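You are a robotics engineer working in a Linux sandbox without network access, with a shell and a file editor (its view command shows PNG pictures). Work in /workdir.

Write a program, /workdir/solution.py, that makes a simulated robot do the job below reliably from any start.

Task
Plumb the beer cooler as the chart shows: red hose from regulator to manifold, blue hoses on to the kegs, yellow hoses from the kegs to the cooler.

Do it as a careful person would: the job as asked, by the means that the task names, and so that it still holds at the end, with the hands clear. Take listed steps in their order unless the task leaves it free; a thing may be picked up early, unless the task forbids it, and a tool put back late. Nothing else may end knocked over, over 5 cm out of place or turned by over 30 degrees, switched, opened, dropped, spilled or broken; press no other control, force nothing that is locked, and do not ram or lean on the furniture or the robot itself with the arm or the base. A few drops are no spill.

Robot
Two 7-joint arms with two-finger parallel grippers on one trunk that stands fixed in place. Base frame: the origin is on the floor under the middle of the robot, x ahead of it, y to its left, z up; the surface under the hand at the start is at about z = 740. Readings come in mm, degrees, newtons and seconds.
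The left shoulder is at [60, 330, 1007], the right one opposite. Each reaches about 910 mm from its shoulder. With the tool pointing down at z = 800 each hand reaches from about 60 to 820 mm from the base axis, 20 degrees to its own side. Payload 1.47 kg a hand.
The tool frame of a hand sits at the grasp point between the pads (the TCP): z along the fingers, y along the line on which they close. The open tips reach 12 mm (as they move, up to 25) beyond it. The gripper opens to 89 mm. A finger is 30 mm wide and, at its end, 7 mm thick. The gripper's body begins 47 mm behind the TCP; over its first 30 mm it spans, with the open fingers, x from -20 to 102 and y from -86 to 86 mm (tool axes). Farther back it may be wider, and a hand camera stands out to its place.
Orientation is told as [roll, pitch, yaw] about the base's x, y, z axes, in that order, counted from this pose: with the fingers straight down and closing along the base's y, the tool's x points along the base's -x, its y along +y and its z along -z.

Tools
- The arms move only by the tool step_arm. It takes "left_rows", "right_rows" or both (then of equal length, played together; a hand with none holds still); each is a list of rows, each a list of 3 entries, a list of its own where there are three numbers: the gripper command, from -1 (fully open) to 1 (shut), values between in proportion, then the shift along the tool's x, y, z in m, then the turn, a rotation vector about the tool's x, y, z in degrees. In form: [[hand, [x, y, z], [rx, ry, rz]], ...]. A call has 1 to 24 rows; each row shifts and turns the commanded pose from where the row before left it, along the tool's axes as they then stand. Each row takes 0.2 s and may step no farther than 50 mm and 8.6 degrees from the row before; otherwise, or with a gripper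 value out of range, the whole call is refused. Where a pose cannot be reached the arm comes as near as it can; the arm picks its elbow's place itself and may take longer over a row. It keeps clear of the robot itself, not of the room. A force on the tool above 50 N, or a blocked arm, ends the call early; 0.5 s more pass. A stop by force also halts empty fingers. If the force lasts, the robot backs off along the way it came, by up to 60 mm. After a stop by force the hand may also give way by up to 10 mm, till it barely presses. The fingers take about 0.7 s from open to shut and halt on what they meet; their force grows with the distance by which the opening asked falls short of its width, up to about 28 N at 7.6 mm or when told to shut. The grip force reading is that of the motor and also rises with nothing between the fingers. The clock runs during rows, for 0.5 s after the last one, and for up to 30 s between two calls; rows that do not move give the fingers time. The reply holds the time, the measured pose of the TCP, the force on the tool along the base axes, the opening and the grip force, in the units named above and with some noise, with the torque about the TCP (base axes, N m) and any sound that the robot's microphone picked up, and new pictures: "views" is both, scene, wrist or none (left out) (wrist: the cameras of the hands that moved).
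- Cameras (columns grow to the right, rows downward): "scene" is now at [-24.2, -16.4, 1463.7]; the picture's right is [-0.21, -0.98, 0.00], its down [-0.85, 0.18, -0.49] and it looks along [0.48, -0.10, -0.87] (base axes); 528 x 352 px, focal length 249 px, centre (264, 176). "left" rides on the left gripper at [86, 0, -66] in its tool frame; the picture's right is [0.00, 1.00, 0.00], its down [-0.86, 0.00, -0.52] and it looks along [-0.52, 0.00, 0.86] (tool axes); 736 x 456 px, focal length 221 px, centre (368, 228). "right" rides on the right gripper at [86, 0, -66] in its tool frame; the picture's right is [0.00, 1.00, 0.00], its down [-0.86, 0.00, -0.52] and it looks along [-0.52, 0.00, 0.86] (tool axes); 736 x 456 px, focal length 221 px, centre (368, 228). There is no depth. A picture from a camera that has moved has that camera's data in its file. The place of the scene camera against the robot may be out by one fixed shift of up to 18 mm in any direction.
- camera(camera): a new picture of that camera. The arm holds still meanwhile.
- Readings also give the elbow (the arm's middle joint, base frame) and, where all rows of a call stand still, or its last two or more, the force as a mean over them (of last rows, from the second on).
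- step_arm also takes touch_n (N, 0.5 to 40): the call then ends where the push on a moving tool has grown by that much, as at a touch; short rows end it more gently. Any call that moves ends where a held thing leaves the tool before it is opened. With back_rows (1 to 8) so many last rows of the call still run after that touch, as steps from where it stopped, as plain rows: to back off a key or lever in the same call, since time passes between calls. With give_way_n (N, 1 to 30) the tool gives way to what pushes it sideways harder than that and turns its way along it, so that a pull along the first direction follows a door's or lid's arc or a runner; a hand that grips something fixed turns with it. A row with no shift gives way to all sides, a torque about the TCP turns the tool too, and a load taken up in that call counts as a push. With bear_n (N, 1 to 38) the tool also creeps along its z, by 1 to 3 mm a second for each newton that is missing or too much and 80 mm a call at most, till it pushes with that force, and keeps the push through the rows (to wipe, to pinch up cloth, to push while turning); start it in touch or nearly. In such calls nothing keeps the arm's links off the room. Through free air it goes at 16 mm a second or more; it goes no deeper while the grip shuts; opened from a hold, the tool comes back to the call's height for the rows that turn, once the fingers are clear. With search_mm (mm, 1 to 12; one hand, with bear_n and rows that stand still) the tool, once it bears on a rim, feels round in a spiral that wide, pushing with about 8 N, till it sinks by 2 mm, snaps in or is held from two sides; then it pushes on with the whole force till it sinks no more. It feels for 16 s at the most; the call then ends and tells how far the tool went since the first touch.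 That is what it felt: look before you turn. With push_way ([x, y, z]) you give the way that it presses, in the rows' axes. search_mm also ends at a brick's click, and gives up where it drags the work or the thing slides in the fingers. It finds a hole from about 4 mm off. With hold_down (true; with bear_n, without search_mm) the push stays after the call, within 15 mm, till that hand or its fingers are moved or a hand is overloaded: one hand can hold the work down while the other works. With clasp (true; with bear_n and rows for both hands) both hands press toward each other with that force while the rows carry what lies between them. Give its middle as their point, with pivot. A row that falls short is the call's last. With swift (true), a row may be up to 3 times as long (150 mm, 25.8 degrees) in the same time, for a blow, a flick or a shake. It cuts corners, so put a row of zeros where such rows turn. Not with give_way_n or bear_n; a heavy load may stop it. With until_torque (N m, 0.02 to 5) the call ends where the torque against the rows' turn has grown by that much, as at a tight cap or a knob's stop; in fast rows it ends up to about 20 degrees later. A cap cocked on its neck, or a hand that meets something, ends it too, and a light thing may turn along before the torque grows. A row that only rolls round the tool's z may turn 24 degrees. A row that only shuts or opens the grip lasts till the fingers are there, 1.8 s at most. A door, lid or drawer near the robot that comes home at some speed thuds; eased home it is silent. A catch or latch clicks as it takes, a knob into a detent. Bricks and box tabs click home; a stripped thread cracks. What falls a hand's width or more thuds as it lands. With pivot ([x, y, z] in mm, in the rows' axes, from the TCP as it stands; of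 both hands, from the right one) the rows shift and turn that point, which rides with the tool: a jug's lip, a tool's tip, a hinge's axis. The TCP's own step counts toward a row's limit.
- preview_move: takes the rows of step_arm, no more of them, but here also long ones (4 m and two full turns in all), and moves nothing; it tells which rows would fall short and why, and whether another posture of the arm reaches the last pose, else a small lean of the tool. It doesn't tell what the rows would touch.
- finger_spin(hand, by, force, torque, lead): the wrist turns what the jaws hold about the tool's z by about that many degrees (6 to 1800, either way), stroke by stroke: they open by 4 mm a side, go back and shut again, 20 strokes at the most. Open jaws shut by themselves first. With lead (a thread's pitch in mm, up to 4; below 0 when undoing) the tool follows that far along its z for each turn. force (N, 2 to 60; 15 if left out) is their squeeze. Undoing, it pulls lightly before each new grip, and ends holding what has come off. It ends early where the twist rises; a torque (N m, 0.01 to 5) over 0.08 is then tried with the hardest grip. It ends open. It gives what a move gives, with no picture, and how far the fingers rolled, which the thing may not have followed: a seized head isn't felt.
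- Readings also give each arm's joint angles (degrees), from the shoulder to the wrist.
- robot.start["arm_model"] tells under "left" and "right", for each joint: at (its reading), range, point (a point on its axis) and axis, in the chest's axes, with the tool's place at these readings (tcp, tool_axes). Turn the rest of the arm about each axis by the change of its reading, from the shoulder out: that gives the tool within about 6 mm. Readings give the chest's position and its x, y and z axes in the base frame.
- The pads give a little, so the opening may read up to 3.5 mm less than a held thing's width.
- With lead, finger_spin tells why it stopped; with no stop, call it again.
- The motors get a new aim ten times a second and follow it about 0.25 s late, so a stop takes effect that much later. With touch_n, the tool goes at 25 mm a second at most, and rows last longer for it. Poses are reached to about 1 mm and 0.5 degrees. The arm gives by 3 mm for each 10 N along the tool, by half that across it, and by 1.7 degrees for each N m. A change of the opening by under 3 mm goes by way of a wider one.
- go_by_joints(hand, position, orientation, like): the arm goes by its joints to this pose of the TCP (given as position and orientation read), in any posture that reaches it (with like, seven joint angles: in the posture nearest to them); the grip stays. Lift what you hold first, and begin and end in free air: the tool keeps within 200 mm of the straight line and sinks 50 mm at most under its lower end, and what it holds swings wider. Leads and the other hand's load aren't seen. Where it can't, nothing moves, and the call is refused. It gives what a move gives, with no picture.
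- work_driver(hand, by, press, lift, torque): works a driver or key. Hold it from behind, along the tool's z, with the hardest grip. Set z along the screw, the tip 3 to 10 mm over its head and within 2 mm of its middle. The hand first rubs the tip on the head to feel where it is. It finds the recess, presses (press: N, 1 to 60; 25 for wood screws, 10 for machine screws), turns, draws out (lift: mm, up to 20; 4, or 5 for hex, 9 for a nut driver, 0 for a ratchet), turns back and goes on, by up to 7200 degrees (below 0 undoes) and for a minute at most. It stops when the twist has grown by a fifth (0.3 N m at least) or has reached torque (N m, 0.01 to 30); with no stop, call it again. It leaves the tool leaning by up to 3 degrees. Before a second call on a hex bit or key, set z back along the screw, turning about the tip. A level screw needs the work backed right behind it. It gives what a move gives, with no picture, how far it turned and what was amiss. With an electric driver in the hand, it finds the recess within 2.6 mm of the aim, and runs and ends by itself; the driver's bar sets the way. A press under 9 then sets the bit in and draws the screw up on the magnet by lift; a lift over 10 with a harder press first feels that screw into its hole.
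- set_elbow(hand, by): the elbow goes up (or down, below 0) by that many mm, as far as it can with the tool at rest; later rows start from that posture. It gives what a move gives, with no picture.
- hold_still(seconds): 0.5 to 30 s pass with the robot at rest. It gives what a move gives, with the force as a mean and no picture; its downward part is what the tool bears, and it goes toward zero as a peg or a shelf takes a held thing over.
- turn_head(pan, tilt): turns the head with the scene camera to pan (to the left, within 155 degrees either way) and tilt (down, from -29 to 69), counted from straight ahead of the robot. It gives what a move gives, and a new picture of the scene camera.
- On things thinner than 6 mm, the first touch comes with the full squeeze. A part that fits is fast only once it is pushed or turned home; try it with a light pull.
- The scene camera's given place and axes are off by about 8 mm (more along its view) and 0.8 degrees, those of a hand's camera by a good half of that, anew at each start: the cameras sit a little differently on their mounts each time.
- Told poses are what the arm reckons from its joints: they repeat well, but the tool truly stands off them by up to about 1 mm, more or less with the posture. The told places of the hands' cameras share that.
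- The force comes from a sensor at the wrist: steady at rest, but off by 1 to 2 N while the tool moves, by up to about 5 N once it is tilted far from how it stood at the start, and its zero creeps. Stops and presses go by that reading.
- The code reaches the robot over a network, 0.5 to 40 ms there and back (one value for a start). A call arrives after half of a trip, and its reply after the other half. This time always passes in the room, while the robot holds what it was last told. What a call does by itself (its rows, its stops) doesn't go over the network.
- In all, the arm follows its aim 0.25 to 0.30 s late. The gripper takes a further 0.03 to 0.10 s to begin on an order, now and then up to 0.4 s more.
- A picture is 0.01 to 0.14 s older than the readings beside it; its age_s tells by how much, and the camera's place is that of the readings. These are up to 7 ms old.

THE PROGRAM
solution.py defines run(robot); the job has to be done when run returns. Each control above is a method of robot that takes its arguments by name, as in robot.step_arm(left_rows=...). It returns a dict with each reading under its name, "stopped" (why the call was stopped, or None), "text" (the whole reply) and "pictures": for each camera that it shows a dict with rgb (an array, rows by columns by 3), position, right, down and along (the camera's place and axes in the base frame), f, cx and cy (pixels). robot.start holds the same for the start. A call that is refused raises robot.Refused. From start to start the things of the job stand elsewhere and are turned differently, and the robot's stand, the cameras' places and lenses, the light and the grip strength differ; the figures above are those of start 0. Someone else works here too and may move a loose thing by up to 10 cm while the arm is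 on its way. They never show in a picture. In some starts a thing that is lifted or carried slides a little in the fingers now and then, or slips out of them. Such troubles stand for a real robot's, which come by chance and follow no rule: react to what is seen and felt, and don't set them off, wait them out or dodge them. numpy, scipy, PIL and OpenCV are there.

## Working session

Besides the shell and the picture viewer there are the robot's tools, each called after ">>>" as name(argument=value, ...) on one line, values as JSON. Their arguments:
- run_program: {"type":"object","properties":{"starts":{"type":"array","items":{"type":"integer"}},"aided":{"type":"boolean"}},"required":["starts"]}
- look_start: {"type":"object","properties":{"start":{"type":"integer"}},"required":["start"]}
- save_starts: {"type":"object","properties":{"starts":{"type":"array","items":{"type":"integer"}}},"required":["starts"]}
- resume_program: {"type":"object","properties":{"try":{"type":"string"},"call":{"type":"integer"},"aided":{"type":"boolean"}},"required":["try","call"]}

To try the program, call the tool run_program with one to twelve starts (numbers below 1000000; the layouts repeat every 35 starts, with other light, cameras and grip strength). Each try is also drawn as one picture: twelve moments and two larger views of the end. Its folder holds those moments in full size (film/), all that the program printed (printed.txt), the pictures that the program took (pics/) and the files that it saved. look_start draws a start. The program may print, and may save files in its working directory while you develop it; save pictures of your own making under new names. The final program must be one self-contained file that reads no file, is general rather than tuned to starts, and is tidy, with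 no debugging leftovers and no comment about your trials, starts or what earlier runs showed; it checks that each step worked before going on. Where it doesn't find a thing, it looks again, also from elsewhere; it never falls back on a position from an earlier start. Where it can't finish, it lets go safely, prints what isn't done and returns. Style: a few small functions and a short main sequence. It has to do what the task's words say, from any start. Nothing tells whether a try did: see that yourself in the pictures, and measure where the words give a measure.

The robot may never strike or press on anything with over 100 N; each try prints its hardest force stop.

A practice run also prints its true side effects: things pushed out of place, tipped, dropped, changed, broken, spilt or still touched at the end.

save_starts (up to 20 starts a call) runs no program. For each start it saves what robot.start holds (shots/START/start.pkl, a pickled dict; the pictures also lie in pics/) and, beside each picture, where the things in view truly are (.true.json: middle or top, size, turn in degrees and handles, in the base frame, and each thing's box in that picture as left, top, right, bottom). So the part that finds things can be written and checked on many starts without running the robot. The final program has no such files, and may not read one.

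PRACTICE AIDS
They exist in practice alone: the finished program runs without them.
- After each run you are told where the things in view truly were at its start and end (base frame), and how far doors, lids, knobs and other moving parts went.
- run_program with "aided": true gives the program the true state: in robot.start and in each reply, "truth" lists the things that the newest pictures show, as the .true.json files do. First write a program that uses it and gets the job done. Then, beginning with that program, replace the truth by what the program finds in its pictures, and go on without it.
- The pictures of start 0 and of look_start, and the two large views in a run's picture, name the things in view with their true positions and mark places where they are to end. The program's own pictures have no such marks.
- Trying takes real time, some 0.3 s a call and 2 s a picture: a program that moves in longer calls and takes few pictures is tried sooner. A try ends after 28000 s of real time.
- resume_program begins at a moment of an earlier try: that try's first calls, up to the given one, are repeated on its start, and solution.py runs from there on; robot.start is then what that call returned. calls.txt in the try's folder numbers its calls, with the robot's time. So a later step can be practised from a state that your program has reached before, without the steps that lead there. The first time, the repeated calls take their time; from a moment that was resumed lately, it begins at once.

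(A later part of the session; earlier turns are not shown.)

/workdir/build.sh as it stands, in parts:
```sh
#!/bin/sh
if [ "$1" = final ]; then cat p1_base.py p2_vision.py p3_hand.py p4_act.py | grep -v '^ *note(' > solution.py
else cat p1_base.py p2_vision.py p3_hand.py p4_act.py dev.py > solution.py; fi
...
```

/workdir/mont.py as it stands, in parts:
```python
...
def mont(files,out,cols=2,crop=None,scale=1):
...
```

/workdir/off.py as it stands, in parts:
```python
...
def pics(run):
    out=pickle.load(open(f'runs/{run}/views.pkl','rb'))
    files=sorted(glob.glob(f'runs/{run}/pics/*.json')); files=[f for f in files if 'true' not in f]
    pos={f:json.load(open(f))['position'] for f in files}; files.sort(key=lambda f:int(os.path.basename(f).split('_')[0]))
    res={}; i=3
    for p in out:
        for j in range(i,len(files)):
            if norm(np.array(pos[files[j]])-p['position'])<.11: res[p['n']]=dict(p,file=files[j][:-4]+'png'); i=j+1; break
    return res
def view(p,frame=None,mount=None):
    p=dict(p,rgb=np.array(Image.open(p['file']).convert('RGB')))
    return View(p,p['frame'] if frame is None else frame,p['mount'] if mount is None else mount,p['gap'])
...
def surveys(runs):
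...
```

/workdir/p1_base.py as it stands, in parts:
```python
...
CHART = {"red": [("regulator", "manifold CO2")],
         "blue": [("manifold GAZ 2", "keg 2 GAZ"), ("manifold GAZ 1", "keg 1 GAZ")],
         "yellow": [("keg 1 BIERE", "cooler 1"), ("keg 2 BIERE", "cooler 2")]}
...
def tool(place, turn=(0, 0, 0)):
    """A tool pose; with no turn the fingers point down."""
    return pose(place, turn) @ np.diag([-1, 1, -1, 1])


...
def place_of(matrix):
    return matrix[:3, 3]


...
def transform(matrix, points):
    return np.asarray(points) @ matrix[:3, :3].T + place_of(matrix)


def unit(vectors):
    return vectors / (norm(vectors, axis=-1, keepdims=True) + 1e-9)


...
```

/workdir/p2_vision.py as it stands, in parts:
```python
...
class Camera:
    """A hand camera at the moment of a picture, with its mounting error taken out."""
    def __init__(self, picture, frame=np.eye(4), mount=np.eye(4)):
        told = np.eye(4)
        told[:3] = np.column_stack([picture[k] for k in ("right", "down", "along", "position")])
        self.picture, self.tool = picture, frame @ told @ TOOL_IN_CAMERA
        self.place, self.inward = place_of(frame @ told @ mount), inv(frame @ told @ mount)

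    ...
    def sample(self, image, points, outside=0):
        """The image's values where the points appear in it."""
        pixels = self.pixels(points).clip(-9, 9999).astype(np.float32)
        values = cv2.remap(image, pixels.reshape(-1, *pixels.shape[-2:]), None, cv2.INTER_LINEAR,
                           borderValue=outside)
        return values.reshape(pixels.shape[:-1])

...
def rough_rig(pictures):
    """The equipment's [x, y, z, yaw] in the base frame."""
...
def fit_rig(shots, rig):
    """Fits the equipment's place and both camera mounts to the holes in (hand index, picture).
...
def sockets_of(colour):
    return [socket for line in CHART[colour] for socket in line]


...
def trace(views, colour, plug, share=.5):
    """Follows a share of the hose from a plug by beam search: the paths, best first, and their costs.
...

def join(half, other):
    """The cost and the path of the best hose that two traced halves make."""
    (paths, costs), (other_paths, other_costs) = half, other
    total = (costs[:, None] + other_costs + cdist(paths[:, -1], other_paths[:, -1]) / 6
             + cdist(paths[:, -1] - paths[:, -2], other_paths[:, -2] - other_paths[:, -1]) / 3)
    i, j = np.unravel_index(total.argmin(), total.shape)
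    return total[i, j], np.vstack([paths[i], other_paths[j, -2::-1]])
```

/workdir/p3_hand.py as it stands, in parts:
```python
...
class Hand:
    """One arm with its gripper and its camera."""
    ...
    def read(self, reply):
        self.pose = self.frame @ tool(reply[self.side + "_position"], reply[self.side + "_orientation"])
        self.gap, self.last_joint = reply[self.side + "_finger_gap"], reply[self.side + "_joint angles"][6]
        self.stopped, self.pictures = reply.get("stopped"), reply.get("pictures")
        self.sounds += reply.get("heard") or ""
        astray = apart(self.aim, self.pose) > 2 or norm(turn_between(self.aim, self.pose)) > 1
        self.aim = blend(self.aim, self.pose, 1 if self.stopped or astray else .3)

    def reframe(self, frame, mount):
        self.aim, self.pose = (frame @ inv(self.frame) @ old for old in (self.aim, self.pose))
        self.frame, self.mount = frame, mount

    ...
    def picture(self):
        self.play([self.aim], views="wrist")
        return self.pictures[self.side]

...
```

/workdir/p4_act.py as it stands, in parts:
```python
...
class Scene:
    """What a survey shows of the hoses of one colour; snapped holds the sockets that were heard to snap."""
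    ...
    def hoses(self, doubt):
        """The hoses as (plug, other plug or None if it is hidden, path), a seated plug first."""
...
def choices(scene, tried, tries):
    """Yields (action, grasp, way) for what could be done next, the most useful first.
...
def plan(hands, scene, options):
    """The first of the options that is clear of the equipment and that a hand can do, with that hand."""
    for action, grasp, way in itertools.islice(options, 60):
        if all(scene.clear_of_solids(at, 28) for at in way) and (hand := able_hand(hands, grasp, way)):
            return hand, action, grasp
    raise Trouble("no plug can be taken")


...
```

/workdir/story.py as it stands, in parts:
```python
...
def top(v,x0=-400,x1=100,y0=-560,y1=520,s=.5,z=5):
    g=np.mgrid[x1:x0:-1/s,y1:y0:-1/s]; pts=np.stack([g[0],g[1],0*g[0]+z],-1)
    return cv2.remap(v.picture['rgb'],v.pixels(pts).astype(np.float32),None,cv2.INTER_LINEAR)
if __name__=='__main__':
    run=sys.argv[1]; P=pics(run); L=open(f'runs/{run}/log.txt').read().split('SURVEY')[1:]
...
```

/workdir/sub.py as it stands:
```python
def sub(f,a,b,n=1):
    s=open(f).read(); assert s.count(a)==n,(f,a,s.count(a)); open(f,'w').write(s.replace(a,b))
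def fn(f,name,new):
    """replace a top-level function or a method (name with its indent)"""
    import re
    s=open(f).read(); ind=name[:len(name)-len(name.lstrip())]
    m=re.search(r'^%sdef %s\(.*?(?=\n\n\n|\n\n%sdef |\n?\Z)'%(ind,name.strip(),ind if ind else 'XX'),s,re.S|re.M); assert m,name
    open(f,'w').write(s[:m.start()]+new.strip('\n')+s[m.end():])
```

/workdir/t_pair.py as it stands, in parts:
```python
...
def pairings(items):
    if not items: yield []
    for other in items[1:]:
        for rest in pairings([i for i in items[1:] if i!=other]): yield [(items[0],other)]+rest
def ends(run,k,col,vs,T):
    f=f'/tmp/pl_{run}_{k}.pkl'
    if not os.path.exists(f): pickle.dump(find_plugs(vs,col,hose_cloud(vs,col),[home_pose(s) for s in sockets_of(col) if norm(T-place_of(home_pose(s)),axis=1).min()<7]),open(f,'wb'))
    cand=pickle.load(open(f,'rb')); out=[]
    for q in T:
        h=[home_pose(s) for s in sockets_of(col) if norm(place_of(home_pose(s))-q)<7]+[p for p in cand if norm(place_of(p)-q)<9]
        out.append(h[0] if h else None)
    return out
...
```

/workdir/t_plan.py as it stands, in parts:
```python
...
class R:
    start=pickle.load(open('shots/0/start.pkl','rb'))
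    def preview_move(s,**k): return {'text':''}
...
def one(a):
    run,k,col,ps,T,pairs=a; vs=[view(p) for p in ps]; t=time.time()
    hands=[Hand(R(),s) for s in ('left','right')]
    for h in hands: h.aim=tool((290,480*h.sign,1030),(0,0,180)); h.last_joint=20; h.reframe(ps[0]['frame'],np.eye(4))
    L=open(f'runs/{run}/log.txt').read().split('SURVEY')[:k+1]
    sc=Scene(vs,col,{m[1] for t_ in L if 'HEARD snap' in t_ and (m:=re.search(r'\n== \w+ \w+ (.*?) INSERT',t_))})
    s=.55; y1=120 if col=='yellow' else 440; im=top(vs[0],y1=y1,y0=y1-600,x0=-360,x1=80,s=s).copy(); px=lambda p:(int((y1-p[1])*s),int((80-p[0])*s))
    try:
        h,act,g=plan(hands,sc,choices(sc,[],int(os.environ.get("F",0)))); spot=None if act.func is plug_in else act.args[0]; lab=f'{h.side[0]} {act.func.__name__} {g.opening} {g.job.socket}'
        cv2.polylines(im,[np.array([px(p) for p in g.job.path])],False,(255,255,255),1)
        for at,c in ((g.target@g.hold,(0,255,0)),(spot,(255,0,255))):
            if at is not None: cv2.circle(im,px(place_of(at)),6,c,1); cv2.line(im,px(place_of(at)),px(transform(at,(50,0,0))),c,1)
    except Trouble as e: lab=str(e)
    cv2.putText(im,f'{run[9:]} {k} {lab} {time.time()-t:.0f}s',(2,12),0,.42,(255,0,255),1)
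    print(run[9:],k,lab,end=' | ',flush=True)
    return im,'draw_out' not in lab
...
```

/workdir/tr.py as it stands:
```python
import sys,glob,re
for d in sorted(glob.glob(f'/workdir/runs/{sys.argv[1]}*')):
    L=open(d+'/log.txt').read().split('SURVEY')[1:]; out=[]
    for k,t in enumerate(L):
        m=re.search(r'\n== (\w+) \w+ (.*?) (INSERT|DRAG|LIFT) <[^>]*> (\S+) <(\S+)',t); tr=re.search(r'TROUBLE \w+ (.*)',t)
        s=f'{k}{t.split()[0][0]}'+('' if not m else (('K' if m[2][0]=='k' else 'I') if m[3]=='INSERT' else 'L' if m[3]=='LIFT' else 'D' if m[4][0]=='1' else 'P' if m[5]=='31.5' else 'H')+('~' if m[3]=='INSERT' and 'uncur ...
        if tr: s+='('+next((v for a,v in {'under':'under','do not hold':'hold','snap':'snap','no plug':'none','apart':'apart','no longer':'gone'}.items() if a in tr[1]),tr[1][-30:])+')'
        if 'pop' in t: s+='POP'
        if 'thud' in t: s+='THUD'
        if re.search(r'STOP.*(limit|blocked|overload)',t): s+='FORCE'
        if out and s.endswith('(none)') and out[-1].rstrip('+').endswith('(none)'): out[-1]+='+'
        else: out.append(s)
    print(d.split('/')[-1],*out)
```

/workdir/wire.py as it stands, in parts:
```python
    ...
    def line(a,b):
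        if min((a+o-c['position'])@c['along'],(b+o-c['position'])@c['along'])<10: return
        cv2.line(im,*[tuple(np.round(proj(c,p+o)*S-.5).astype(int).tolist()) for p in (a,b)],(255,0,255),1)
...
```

```bash
cd /workdir && cat > fin.py <<'E'
# fin.py 024_104:8-16 : storyboard of a final-build run (no log)
from story import *
def load(f):
    p=json.load(open(f)); p['file']=f[:-4]+'png'; p['n']=int(os.path.basename(f).split('_')[0]); p['side']=f.split('_')[-1][:-5]
    for k in ('position','right','down','along'): p[k]=np.array(p[k])
    return p
def rgb(p): return dict(p,rgb=np.array(Image.open(p['file']).convert('RGB')))
def final_surveys(run):
    c=f'runs/{run}/fin.pkl'
    if os.path.exists(c): return pickle.load(open(c,'rb'))
    P=sorted([load(f) for f in glob.glob(f'runs/{run}/pics/*.json') if 'true' not in f and '/000_' not in f],key=lambda p:p['n'])
    shots=[(int(p['side']=='right'),rgb(p)) for p in P[:14]]
    frame,mounts=fit_rig(shots,rough_rig([shots[0][1],shots[7][1]]))
    S=[]
    for p in P[14:]:
        p.update(frame=frame,mount=mounts[p['side']=='right'],gap=0); p['tool']=Camera(p,frame).tool
        if abs(p['tool'][2,3]-255)<3:
            if not S or len(S[-1]['views'])==4 or S[-1]['close']: S.append(dict(views=[],close=[]))
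            S[-1]['views'].append(p)
        else: S[-1]['close'].append(p)
    for s in S: s['colour']='yellow' if s['views'][0]['side']=='right' else 'red/blue'
    pickle.dump(S,open(c,'wb')); return S
if __name__=='__main__':
    sel=[];ims=[]
    for a in sys.argv[1:]:
        run,ks=a.split(':'); run=run.replace('_','_start'); S=final_surveys(run)
        y=next(i for i,s in enumerate(S) if s['colour']=='yellow')
        for k in ks.split(','):
            k=[int(x[1:])+y if x[0]=='y' else int(x) for x in k.split('-')]; sel+=[(run,i,S[i]) for i in range(k[0],min(k[-1]+1,len(S)))]
    s=.42 if len(sel)>20 else .5 if len(sel)>12 else .6 if len(sel)>6 else .8
    for run,k,sv in sel:
        y1=140 if sv['colour']=='yellow' else 450
        im=top(view(sv['views'][int(os.environ.get('V',0))]),y1=y1,y0=y1-640,x1=70,s=s).copy(); px=lambda x,y:(int((y1-y)*s),int((70-x)*s))
        lab=f"{run[9:]} {k} #{sv['views'][0]['n']}"
        for p,c,off in zip(sv['close'],((0,255,0),(255,0,255)),((15,0,70),(0,0,0))):
            cv2.circle(im,px(*transform(p['tool'],off)[:2]),int(20*s),c,1); lab+=' '+p['side'][0]
        cv2.putText(im,lab,(2,12),0,.42,(255,0,255),1); ims.append(im)
    mont(ims,'v/m.png',{.42:6,.5:5,.6:4,.8:3}[s])
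E
python3 fin.py 024_104:y0-y2 024_119:y0-y2
```

```text
(no output)
```

View /workdir/v/m.png

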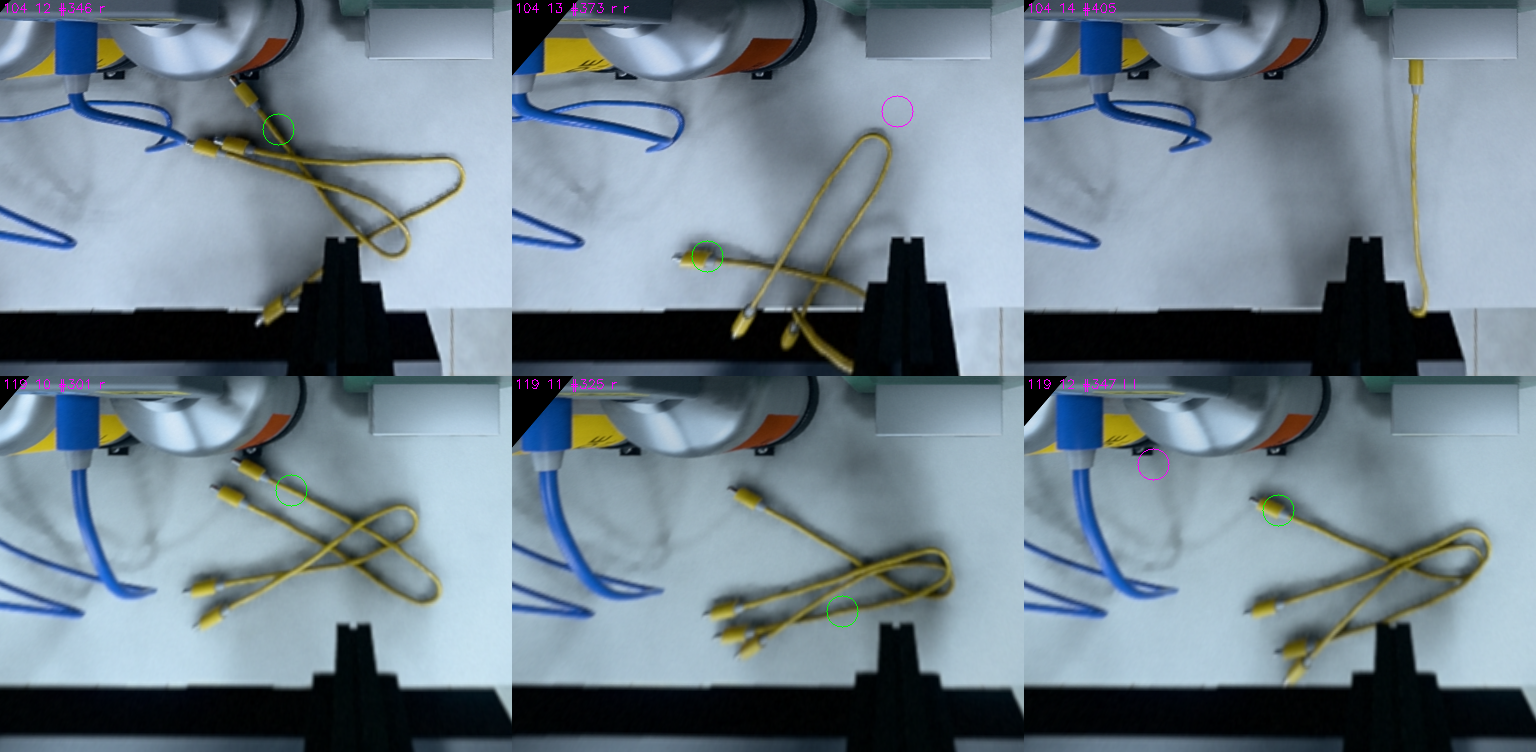

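```bash
cd /workdir && V=2 python3 fin.py 024_104:13,14,17,18,21,22,26,30,34,38 024_119:12,13,16,17,20,21,25,29,33,37
```

```text
(no output)
```

View /workdir/v/m.png

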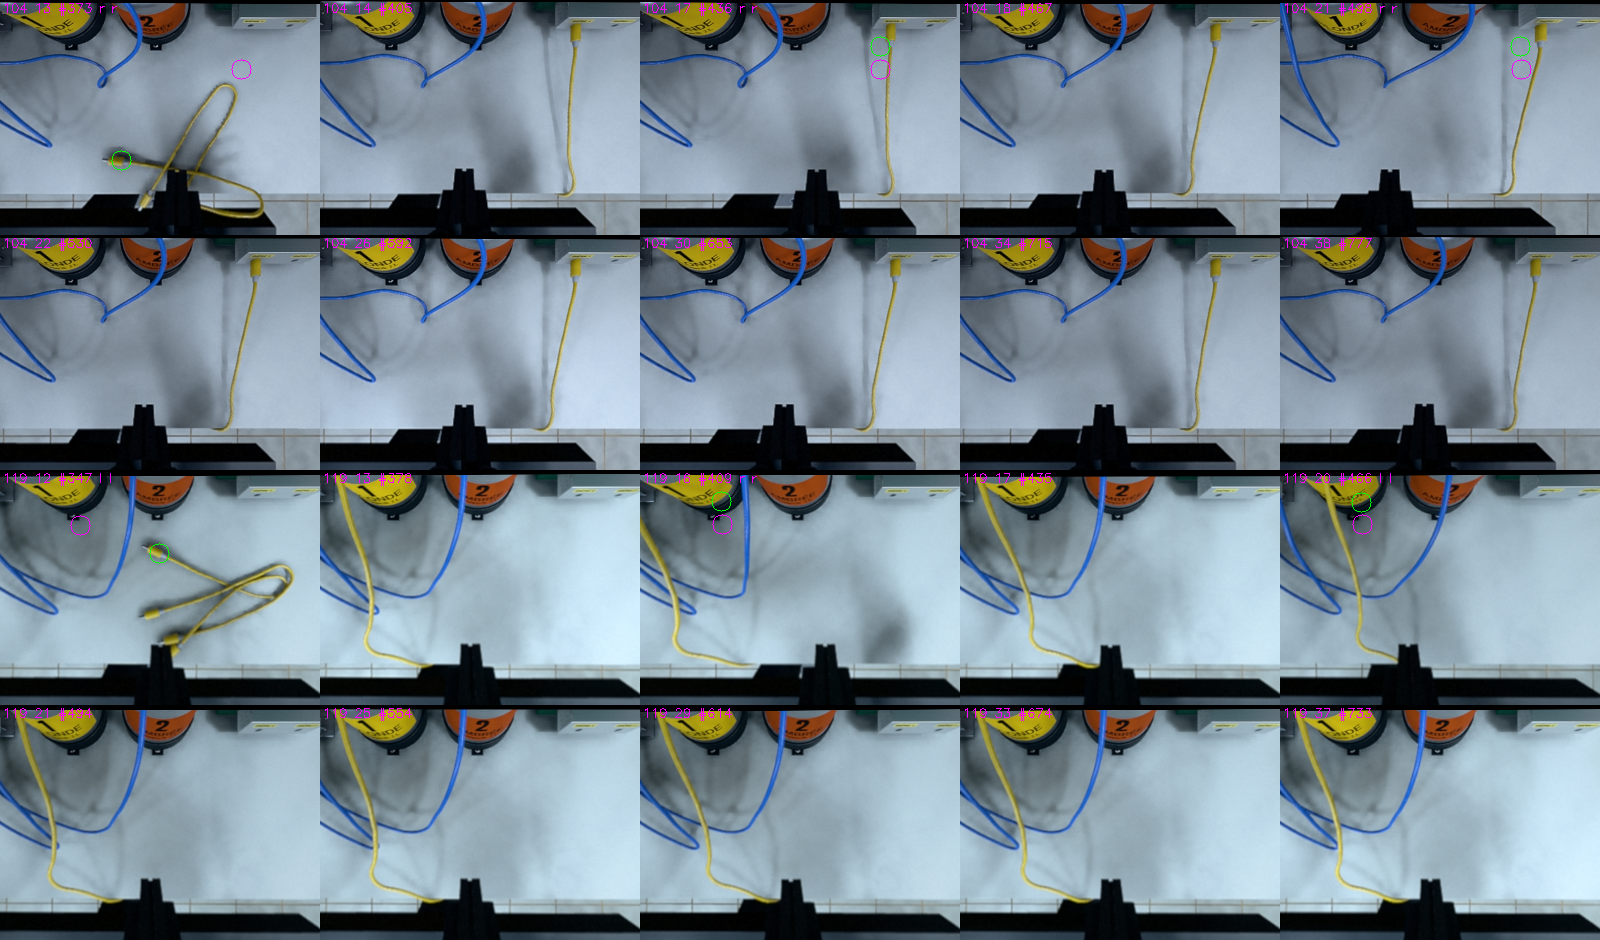

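```bash
cd /workdir && ls runs | grep -E 'start(14|49|34|69)$' | tr '\n' ' '; python3 tr.py 020 | cut -c1-260; cat > t_fin.py <<'E'
# t_fin.py 024_104:12 ... : plan offline on final-run surveys
from fin import *
from multiprocessing import Pool
cv2.setNumThreads(1)
exec(open('p3_hand.py').read()+open('p4_act.py').read())
def note(*a):
    if os.environ.get('N'): print(*[place_of(x) if isinstance(x,np.ndarray) and x.shape==(4,4) else x for x in a])
class R:
    start=pickle.load(open('shots/0/start.pkl','rb'))
    def preview_move(s,**k): return {'text':''}
Hand.park=lambda s,p=0:None
def get(run,k):
    if os.path.exists(f'runs/{run}/log.txt'):
        P=pics(run); t=open(f'runs/{run}/log.txt').read().split('SURVEY')[1:][k]
        ps=[P[int(n)] for n in re.findall(r'V(\d+)',t.split('\n')[0])]; col=t.split()[0]
    else:
        sv=final_surveys(run)[k]; ps=sv['views']; col='yellow' if sv['colour']=='yellow' else os.environ.get('C','blue')
    vs=[view(p) for p in ps]
    done=[s for c in list(CHART)[:list(CHART).index(col)+1] for s in sockets_of(c)]
    hands=[Hand(R(),s) for s in ('left','right')]
    for h in hands: h.aim=tool((290,480*h.sign,1030),(0,0,180)); h.last_joint=20; h.reframe(ps[0]['frame'],np.eye(4))
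    return hands,Scene(vs,col,set(done))
def one(a):
    run,k=a; t=time.time(); hands,sc=get(run,k); col=sc.colour
    s=.6; y1=120 if col=='yellow' else 440; im=top(sc.views[0],y1=y1,y0=y1-620,x0=-360,x1=60,s=s).copy(); px=lambda p:(int((y1-p[1])*s),int((60-p[0])*s))
    try:
        h,act,g=plan(hands,sc,choices(sc,[],int(os.environ.get("F",0)))); spot=None if act.func is plug_in else act.args[0]; lab=f'{h.side[0]} {act.func.__name__} {g.opening} {g.job.socket}'
        cv2.polylines(im,[np.array([px(p) for p in g.job.path])],False,(255,255,255),1)
        if spot is not None: cv2.polylines(im,[np.array([px(p) for p in transform(spot@inv(g.target@g.hold),g.job.path[:44])])],False,(255,0,255),1)
        for at,c in ((g.target@g.hold,(0,255,0)),(spot,(255,0,255))):
            if at is not None: cv2.circle(im,px(place_of(at)),6,c,1); cv2.line(im,px(place_of(at)),px(transform(at,(50,0,0))),c,1)
    except Trouble as e: lab=str(e)
    cv2.putText(im,f'{run[9:]} {k} {lab} {time.time()-t:.0f}s',(2,12),0,.42,(255,0,255),1)
    return im
def parse(args):
    sel=[]
    for a in args:
        run,ks=a.split(':'); run=run.replace('_','_start')
        for k in ks.split(','):
            k=[int(x) for x in k.split('-')]; sel+=[(run,i) for i in range(k[0],k[-1]+1)]
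    return sel
if __name__=='__main__':
    sel=parse(sys.argv[1:]); mont(Pool(2).map(one,sel,1),'v/m.png',min(4,len(sel)))
E
OMP_NUM_THREADS=1 python3 t_fin.py 024_104:12,13 024_119:10,11
python3 - <<'E'
from fin import *
ims=[]
for run,k in (('024_start104',12),('024_start119',10)):
    sv=final_surveys(run)[k]
    for i in (0,1): ims.append(top(view(sv['views'][i]),x0=-290,x1=-70,y0=-470,y1=-190,s=1.35))
mont(ims,'v/m2.png',4)
a,b=Image.open('v/m.png'),Image.open('v/m2.png'); W=Image.new('RGB',(max(a.width,b.width),a.height+b.height)); W.paste(a,(0,0)); W.paste(b,(0,a.height)); W.save('v/m.png')
E
```

```text
012_start14 012_start34 013_start14 013_start34 014_start34 015_start34 018_start49 018_start69 020_start49 020_start69 020_start36 0rI 1rI 2r 3bP 4bK 5bH 6bI 7bH 8bP 9bK 10bH 11bI 12b 13y(none) 14yH 15yK 16yI 17yK 18yI 19y 20r 21b 22y
020_start41 0rI 1rI 2r 3bK 4bI 5bK 6bI 7b 8yH 9yK 10y(apart) 11y(apart) 12y(apart) 13yKPOP 14y(apart) 15yH 16yH 17yD 18yI 19yD(the arm fell short) 20yD(the arm fell short) 21yD(the arm fell short) 22yD(the arm fell short) 23yH 24yK 25y(none)+ 27yD(gone) 28y(no
020_start45 0rI 1rI 2r 3bK 4bI 5bK 6bI 7b 8yH 9yK 10yI 11yH(under) 12yH 13yK 14yI 15y 16r 17b 18y
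020_start49 0rI 1rI 2r 3bK 4bP 5bI 6bK 7bI 8b 9yH 10yP 11yH(under) 12yP 13yI 14y(apart) 15y(apart) 16y(apart) 17yK 18yK 19y(none)++++++++++++++
020_start56 0rI 1rH 2rH 3rI 4r 5bK 6bH 7bI 8bK(under) 9bK 10bI 11b 12yK 13yH 14yI 15yK 16yD 17yI 18y 19r 20b 21y
020_start69 0rI 1rI 2r 3bI 4bH 5bH 6bK 7bK 8bI 9b 10yH 11yD(under) 12yD(under) 13yH 14yK 15y(none)++ 18yK 19yP 20yI 21yI 22y 23r 24b 25y
```

View /workdir/v/m.png

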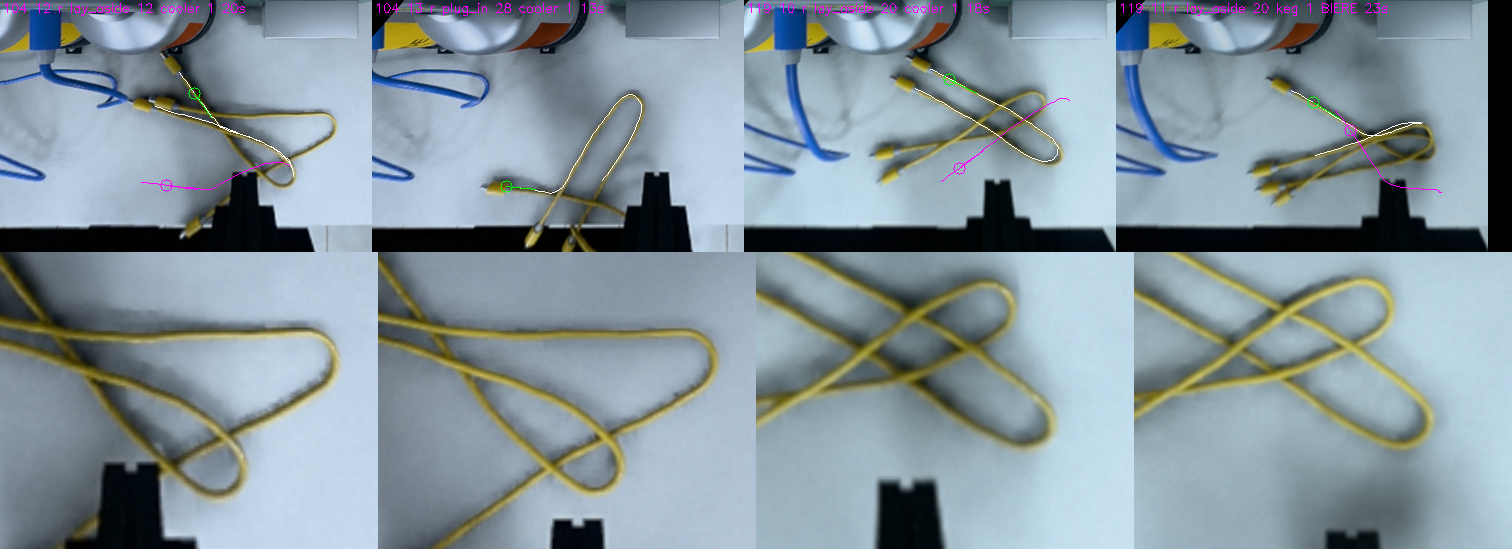

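```bash
cd /workdir
python3 fin.py 024_134:y0-y29
```

```text
(no output)
```

View /workdir/v/m.png

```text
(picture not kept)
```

```bash
cd /workdir && (python3 tr.py 021; python3 tr.py 022) | sed 's/_start/_/' | cut -c1-230
```

```text
021_72 0rI 1r(none) 2rH 3rH 4rH 5rI 6r 7bI 8bK 9bP 10bKTHUD 11bH 12bI(under) 13bKPOP 14bH 15bI 16b 17y(none) 18yH 19yH 20yP 21yP 22yK(under) 23yK 24yH 25yP 26yI 27yK 28yD 29yI 30y 31r 32b 33y
021_73 0rI 1rH(under) 2rH(under) 3rH(under) 4rH 5rI 6r 7bK 8bI 9bK 10bI 11b 12yH 13yK 14yI 15yK 16yI 17y 18r 19b 20y
021_75 0rP 1rP 2rI(under) 3rP 4rI 5rI(hold)FORCE 6rI 7r 8bP 9bI 10bK(under) 11bP 12bP 13bP 14bH 15bP 16bIPOP 17bH(gone) 18bP 19bP 20bK 21bK 22bH 23bI 24b 25yK 26yI 27yK 28yI 29y 30r 31b 32y
021_81 0rI 1rH 2rI 3r 4bK(under) 5bK(under) 6bH 7bK 8bI(under) 9bI(under) 10bH(under) 11bH 12bI(hold) 13bI(hold) 14bKPOP 15bI 16bK 17bI 18b 19yH 20yK 21yI 22yH 23yK 24yI 25y 26r 27b 28y
021_82 0r(none)+++++ 6rH(under) 7r(none) 8rH(under) 9r(none)+ 11rH(gone) 12rH(gone) 13r(none)+
021_83 0rI 1rI 2r 3bP 4bK 5bI 6bK 7bI 8b 9yH(under) 10yD 11yH(under) 12yH(under) 13yH 14yP 15yK 16yI 17yH 18yH 19yK 20yI 21y 22r 23b 24y
021_86 0rI 1rI 2r 3bK 4bI 5bP 6bK 7b(none)+++++ 13bKPOP 14bI 15b 16yH 17yK 18yI 19yK 20yI 21y 22r 23b 24y
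021_89 0rI 1rH 2rH 3rIPOP 4rH 5rHTHUD 6rI 7r 8bK 9bI 10bK 11bI 12b 13yH 14yD 15yK 16y(none)+ 18yH 19yI 20yH 21yP 22yP 23yP 24yP 25yP 26yP 27yK 28yI 29y 30r 31b 32y
021_94 0rI 1rI 2r 3bKTHUD 4bI 5bI(under) 6bK 7bI 8b 9yH 10yH 11yK 12yI 13yP 14yK 15y(none) 16yH 17yKPOP 18yH 19yH 20yKPOP 21yH 22yI 23y 24r 25b 26y
021_97 0rH 1rH 2rI 3rH 4rI 5r 6bK 7bI 8bK 9bI 10b 11yH 12yK 13yI 14yK 15yI 16y 17r 18b 19y
021_98 0rI 1rI 2r 3bK 4bI 5bK 6bI 7b 8yD 9yP 10yK 11yI 12yP 13yK 14yI 15y 16r 17b 18y
021_99 0rH 1rI 2rI 3r 4bK(under) 5bK 6bH 7bI 8bK 9bI 10b 11yK 12y(none)+++++ 18yKPOP 19y(none)++ 22yH 23yI 24yD 25yI 26yK(under) 27yK(under) 28yP 29yK(under) 30yK(under) 31yH 32yIPOP 33yK(under) 34yK(under) 35yH 36yK 37y 38r 39b 4
022_102 0rH 1rI 2rH 3rI 4r 5bK 6bI 7bK 8bI 9b 10yH 11y(none)+ 13yH 14yH 15yK 16yH(hold) 17yD 18yI 19yK(under) 20yK 21yI 22y 23r 24b 25y
022_103 0rH 1rI 2rH(under) 3rH 4rI 5r 6bK 7bI 8bH 9bK 10bI 11b 12yH 13yK 14yI 15yK 16yI 17y 18r 19b 20y
022_117 0rH 1rI 2rI 3r 4bK 5bI 6bK 7bI 8b 9yH 10yK 11yH 12y(none) 13yH 14yKPOP 15y(none) 16yH 17yH 18yK 19yH 20yH 21yH 22yI 23y(none)+ 25yKPOP 26yH 27yH 28yI 29y 30r 31b 32y
022_70 0rH 1rH(under) 2rH(under) 3rH(under) 4rH(under) 5rH 6rI 7rI(under) 8rH 9rI 10r 11bH 12bI 13bK 14bK 15bI 16b 17yK 18yH 19yD 20yI 21yK 22yI 23y 24r 25b 26y
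022_74 0rI 1rH 2rH 3rI 4r 5bI 6bK 7bK(under) 8bK 9bI 10b 11y(none) 12yH 13yH 14yK(under) 15yK 16yI 17yK 18yH 19yH 20yH 21yH 22yI 23y 24r 25b 26y
022_77 0rH 1rH 2rI(under) 3rI(under) 4rI 5rH 6rI 7r 8bH 9bK 10bI 11bK 12bI 13b 14yH 15yD(under) 16yK(under) 17yH(hold) 18yK 19yD 20yI 21yK 22yI 23y 24r 25b 26y
022_78 0rI 1rI 2r 3bK 4bH 5bI 6bK(under) 7bK 8bI 9b 10yH 11yK 12yI(hold) 13yH 14yI 15yH 16yK 17yI 18y 19r 20b 21y
022_79 0rI 1rI 2r 3bK 4bI 5bK 6bI 7b 8yK 9yI 10yK 11yI 12y 13r 14b 15y
022_85 0rI 1rI 2r 3bK 4bH 5bI 6bK 7bI 8b 9yK 10yH 11yI 12yH 13yH 14yH 15yK 16yD 17yD 18yI 19y 20r 21b 22y
022_87 0rI 1rI 2r 3bK 4bI 5bH 6bI 7bK 8b 9yH 10yK 11yH 12yI 13yK 14yI 15y 16r 17b 18y
022_88 0rI 1rH 2rI 3r 4bK 5bI 6bK 7bI 8b 9yH 10yH 11yK 12yH 13yI 14yK 15yI 16y 17r 18b 19y
022_95 0rH 1rI 2rI 3r 4bK 5bH 6bI 7bH 8bK 9bI 10b 11yH 12yH 13yH 14yK 15yI(hold) 16yI(under) 17yH 18yI 19yK 20yI 21y 22r 23b 24y
```

```bash
cd /workdir && mkdir -p cache && cat > t_z.py <<'E'
from t_fin import *
def cached(a):
    f=f'cache/{a[0]}_{a[1]}.pkl'
    if not os.path.exists(f):
        hands,sc=get(*a); H=sc.hoses(0); ps=[{k:x for k,x in v.picture.items() if k!='rgb'} for v in sc.views]; vs=sc.views; sc.views=None
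        pickle.dump((ps,sc.__dict__,H),open(f,'wb'))
    ps,d,H=pickle.load(open(f,'rb')); sc=Scene.__new__(Scene); sc.__dict__.update(d); sc.views=[view(p) for p in ps]
    return sc,H
def heights_(views,colour,path):
    side=unit(np.cross(np.gradient(path,axis=0),(0,0,1))); zs=np.arange(0,24,.5)
    pts=(path*(1,1,0))[:,None,None]+side[:,None,None]*np.arange(-5,5.1,.5)[:,None,None]+zs[:,None]*(0,0,1)
    num=den=0
    for v in views:
        w=v.sample(v.known[colour],path[None])[0][:,None,None]>.9
        num=num+w*v.sample(cv2.GaussianBlur(v.tint[colour],(0,0),1.5),pts)
    from scipy.ndimage import gaussian_filter1d
    return zs[gaussian_filter1d(num.max(1),1.5,axis=0).argmax(1)]
def one(a):
    sc,H=cached(a); col=sc.colour
    s=.95; y1=-40 if col=='yellow' else 440; im=top(sc.views[0 if col=='yellow' else 3],y1=y1,y0=y1-440,x0=-330,x1=-20,s=s).copy(); px=lambda p:(int((y1-p[1])*s),int((-20-p[0])*s))
    pts=[]
    for plug,mate,path in H:
        z=heights_(sc.views,col,path); pts+=[(h,*p[:2]) for p,h in zip(path,z)]
        cv2.polylines(im,[np.array([px(p) for p in path])],False,(255,255,255),1)
    for h,*p in sorted(pts):
        c=cv2.applyColorMap(np.uint8([[np.clip(h/13*255,0,255)]]),cv2.COLORMAP_JET)[0,0,::-1]
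        cv2.circle(im,px(p),3,c.tolist(),-1)
    cv2.putText(im,f'{a[0][9:]} {a[1]}',(2,12),0,.42,(255,0,255),1)
    return im
if __name__=='__main__':
    sel=parse(sys.argv[1:]); mont(Pool(2).map(one,sel,1),'v/m.png',min(4,len(sel)))
E
time OMP_NUM_THREADS=1 python3 t_z.py 020_41:8 020_45:8 020_49:9 024_119:10 020_69:10 024_104:12 021_72:17 021_83:9 021_89:13 021_94:9 021_98:8 024_134:12
```

```text
real	1m58.315s
user	3m38.819s
sys	0m1.601s
```

View /workdir/v/m.png

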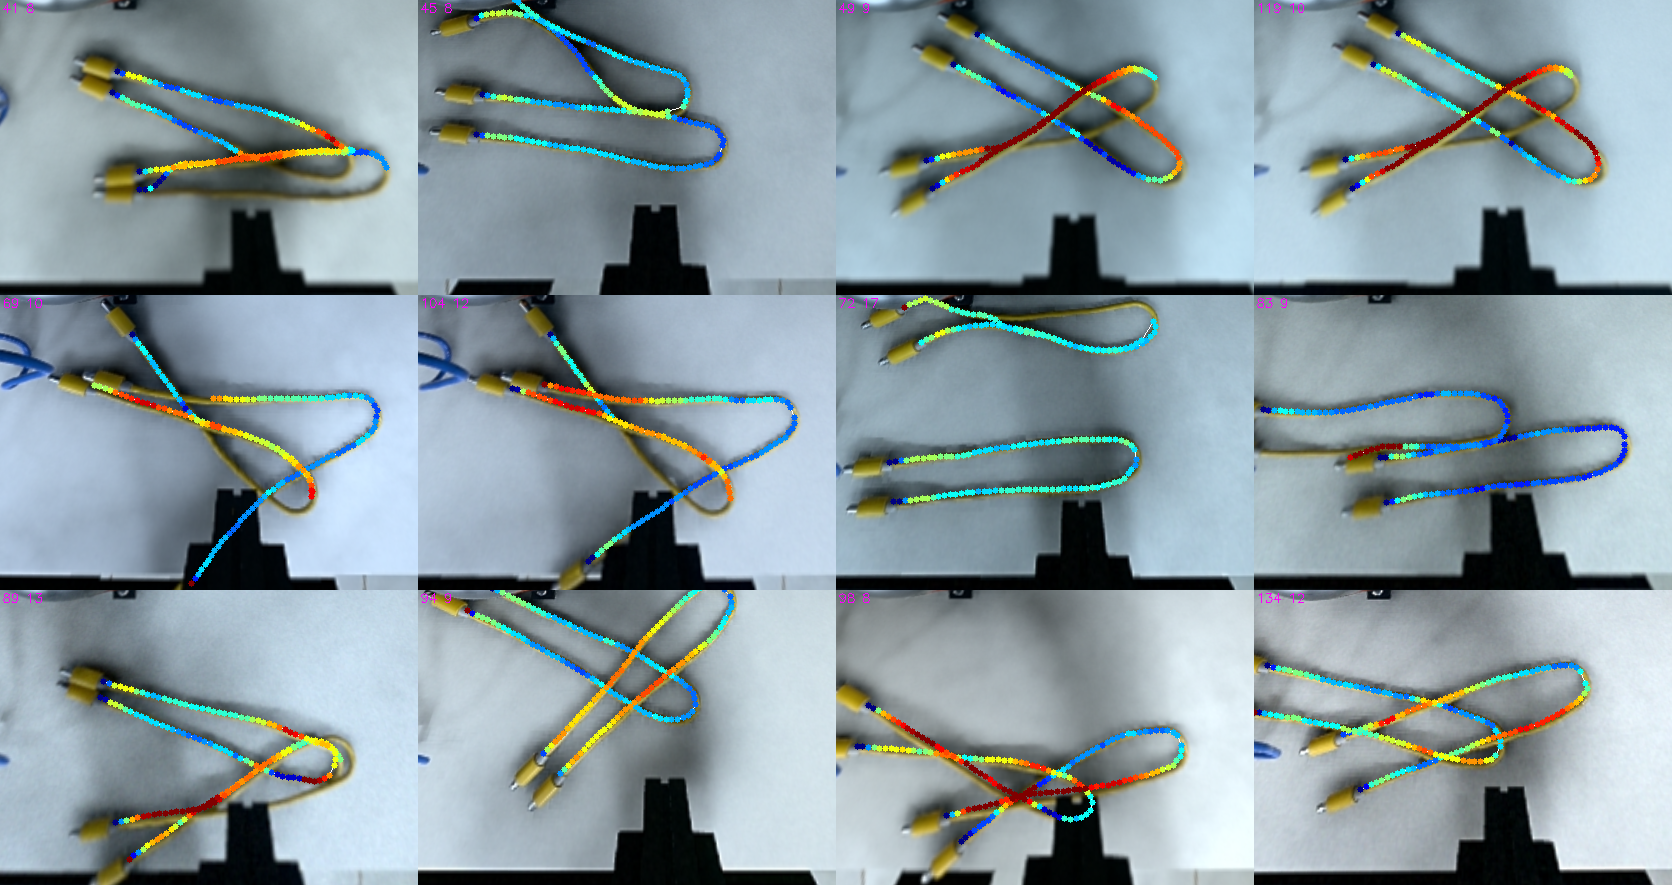

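```bash
cd /workdir && cp p2_vision.py v/p2_023.py && cp p4_act.py v/p4_023.py && cat sub.py && cat t_pair.py
python3 - <<'E'
from fin import *
ims=[]
for run in ('024_start104','024_start119','024_start152'):
    S=final_surveys(run)
    for sv,i,y1 in ((S[0],1,760),([s for s in S if s['colour']=='yellow'][0],1,-300)):
        im=top(view(sv['views'][i]),x0=-400,x1=0,y0=y1-460,y1=y1,s=.5).copy()
        for y in range(-700,701,100): cv2.putText(im,f'|{y}',(int((y1-y)*.5),60),0,.35,(255,0,255),1)
        ims.append(im)
mont(ims,'v/m.png',6)
E
```

```text
def sub(f,a,b,n=1):
    s=open(f).read(); assert s.count(a)==n,(f,a,s.count(a)); open(f,'w').write(s.replace(a,b))
def fn(f,name,new):
    """replace a top-level function or a method (name with its indent)"""
    import re
    s=open(f).read(); ind=name[:len(name)-len(name.lstrip())]
    m=re.search(r'^%sdef %s\(.*?(?=\n\n\n|\n\n%sdef |\n?\Z)'%(ind,name.strip(),ind if ind else 'XX'),s,re.S|re.M); assert m,name
    open(f,'w').write(s[:m.start()]+new.strip('\n')+s[m.end():])
from off import *
from multiprocessing import Pool
cv2.setNumThreads(1)
def pairings(items):
    if not items: yield []
    for other in items[1:]:
        for rest in pairings([i for i in items[1:] if i!=other]): yield [(items[0],other)]+rest
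def ends(run,k,col,vs,T):
    f=f'/tmp/pl_{run}_{k}.pkl'
    if not os.path.exists(f): pickle.dump(find_plugs(vs,col,hose_cloud(vs,col),[home_pose(s) for s in sockets_of(col) if norm(T-place_of(home_pose(s)),axis=1).min()<7]),open(f,'wb'))
    cand=pickle.load(open(f,'rb')); out=[]
    for q in T:
        h=[home_pose(s) for s in sockets_of(col) if norm(place_of(home_pose(s))-q)<7]+[p for p in cand if norm(place_of(p)-q)<9]
        out.append(h[0] if h else None)
    return out
def one(a):
    run,k,col,ps,T,pairs=a
    if len(pairs)<2 or sum(norm(T-place_of(home_pose(s)),axis=1).min()<7 for s in SOCKETS)==4: return
    vs=[view(p) for p in ps]; E=ends(run,k,col,vs,T)
    if any(e is None for e in E): return
    t=time.time(); H=[trace(vs,col,e) for e in E]; J={p:join(H[p[0]],H[p[1]]) for p in itertools.combinations(range(len(E)),2)}
    C=[(sum(J[p][0] for p in P),{frozenset(p) for p in P}==pairs) for P in pairings(list(range(len(E))))]
    true=[c for c,ok in C if ok][0]; margin=min([c for c,ok in C if not ok]+[true+99])-true
    im=vs[0].picture['rgb'].copy()
    for p,c in zip(pairs,[(255,0,255),(0,255,0)]): cv2.polylines(im,[vs[0].pixels(J[tuple(sorted(p))][1]).round().astype(np.int32)],False,c,1)
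    cv2.putText(im,f'{run} {k} {true:.1f} {margin:.1f}',(150,20),0,.6,(255,0,255),2)
    return run,k,col,[round(J[tuple(sorted(p))][0],1) for p in pairs],round(margin,1),time.time()-t,im[:380,100:640]
if __name__=='__main__':
    R=[r for r in Pool(2).map(one,list(surveys([os.path.basename(d) for a in sys.argv[1:] for d in sorted(glob.glob('runs/'+a+'*'))]))) if r]
    print(len(R),'cpu',np.mean([r[5] for r in R]),'margins',np.sort([r[4] for r in R])[:25]); print('costs',np.quantile(sum([r[3] for r in R],[]),[.1,.5,.9,.97,1]))
    W=sorted(R,key=lambda r:r[4])[:9]
    for r in W: print(*r[:3],np.array(r[3]),r[4])
    mont([r[6] for r in W],'v/m.png',3)
```

View /workdir/v/m.png

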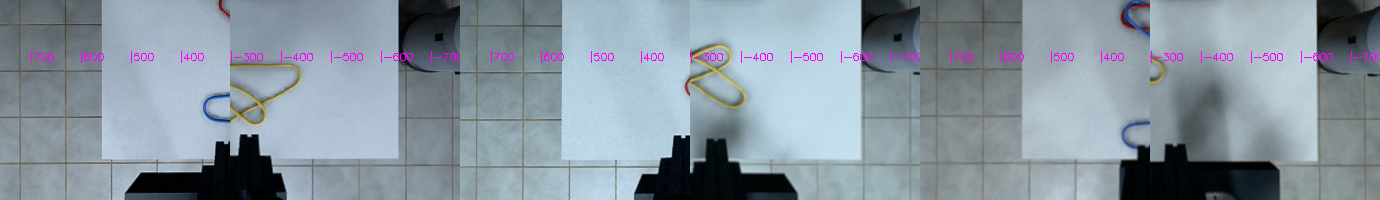

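```bash
cd /workdir && ls /tmp/pl_* | wc -l && cat > t_pair2.py <<'E'
from t_pair import *
def join2(half,other,w):
    (paths, costs), (other_paths, other_costs) = half, other
    total = (costs[:, None] + other_costs + cdist(paths[:, -1], other_paths[:, -1]) / 6
             + cdist(paths[:, -1] - paths[:, -2], other_paths[:, -2] - other_paths[:, -1]) / 3
             + w*(18 - cdist(paths[:, -7], other_paths[:, -7])).clip(0))
    return total.min()
def one(a):
    run,k,col,ps,T,pairs=a
    if len(pairs)<2 or not os.path.exists(f'/tmp/pl_{run}_{k}.pkl'): return
    E=ends(run,k,col,None,T)
    if any(e is None for e in E): return
    vs=[view(p) for p in ps]; H=[trace(vs,col,e) for e in E]; out=[]
    for w in (0,.5,1):
        J={p:join2(H[p[0]],H[p[1]],w) for p in itertools.combinations(range(len(E)),2)}
        C=[(sum(J[p] for p in P),{frozenset(p) for p in P}==pairs) for P in pairings(list(range(len(E))))]
        true=[c for c,ok in C if ok][0]; out+=[true,min([c for c,ok in C if not ok]+[true+99])-true]
    return run,k,np.array(out)
R=[r for r in Pool(2).map(one,list(surveys([os.path.basename(d) for a in sys.argv[1:] for d in sorted(glob.glob('runs/'+a+'*'))]))) if r]
A=np.array([r[2] for r in R]); print(len(R))
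for c in (1,3,5): print(np.sort(A[:,c])[:28].round(1), np.quantile(A[:,c-1],[.5,.9,1]))
E
time OMP_NUM_THREADS=1 python3 t_pair2.py 020 018
```

```text
574
242
[-1.8 -1.5 -0.5 -0.3 -0.3 -0.2  0.4  0.6  1.   1.4  1.5  1.7  1.9  2.7  2.8  3.   3.8  4.9  5.8  5.9  6.   6.5  6.8  6.8  7.5  8.   8.1  8.4] [26.93 50.45 98.22]
[-4.7 -4.5 -3.6 -2.9 -1.6 -1.5 -1.5 -1.2 -0.5 -0.3 -0.3 -0.2  0.4  1.   1.3  1.7  2.1  2.6  2.8  2.9  3.7  4.7  4.7  4.9  4.9  5.2  5.9  6.2] [28.23 50.77 98.22]
[-6.3 -6.1 -5.2 -3.3 -2.7 -2.4 -1.7 -1.5 -0.5 -0.3 -0.3 -0.2  0.1  0.4  1.   1.1  1.3  1.7  2.1  2.6  3.7  4.4  4.7  4.9  4.9  5.2  5.9  6. ] [28.88 50.92 98.22]
real	5m14.858s
user	9m52.925s
sys	0m16.942s
```

```bash
cd /workdir && python3 - <<'E'
from sub import *
fn('p2_vision.py','join','''
def join(half, other):
    """The cost and the path of the best hose that two traced halves make, if possible on separate strands."""
    (paths, costs), (other_paths, other_costs) = half, other
    total = (costs[:, None] + other_costs + cdist(paths[:, -1], other_paths[:, -1]) / 6
             + cdist(paths[:, -1] - paths[:, -2], other_paths[:, -2] - other_paths[:, -1]) / 3)
    folded = (18 - cdist(paths[:, -7], other_paths[:, -7])).clip(0)
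    i, j = np.unravel_index((total + folded).argmin(), total.shape)
    return total.min(), np.vstack([paths[i], other_paths[j, -2::-1]])
''')
sub('t_z.py',"    sc,H=cached(a); col=sc.colour\n","    sc,H=cached(a); col=sc.colour; H=sc.hoses(0)\n")
E
time OMP_NUM_THREADS=1 python3 t_z.py 020_41:8 020_45:8 020_49:9 024_119:10 020_69:10 024_104:12 021_72:17 021_83:9 021_89:13 021_94:9 021_98:8 024_134:12
```

```text
real	0m19.629s
user	0m36.044s
sys	0m0.886s
```

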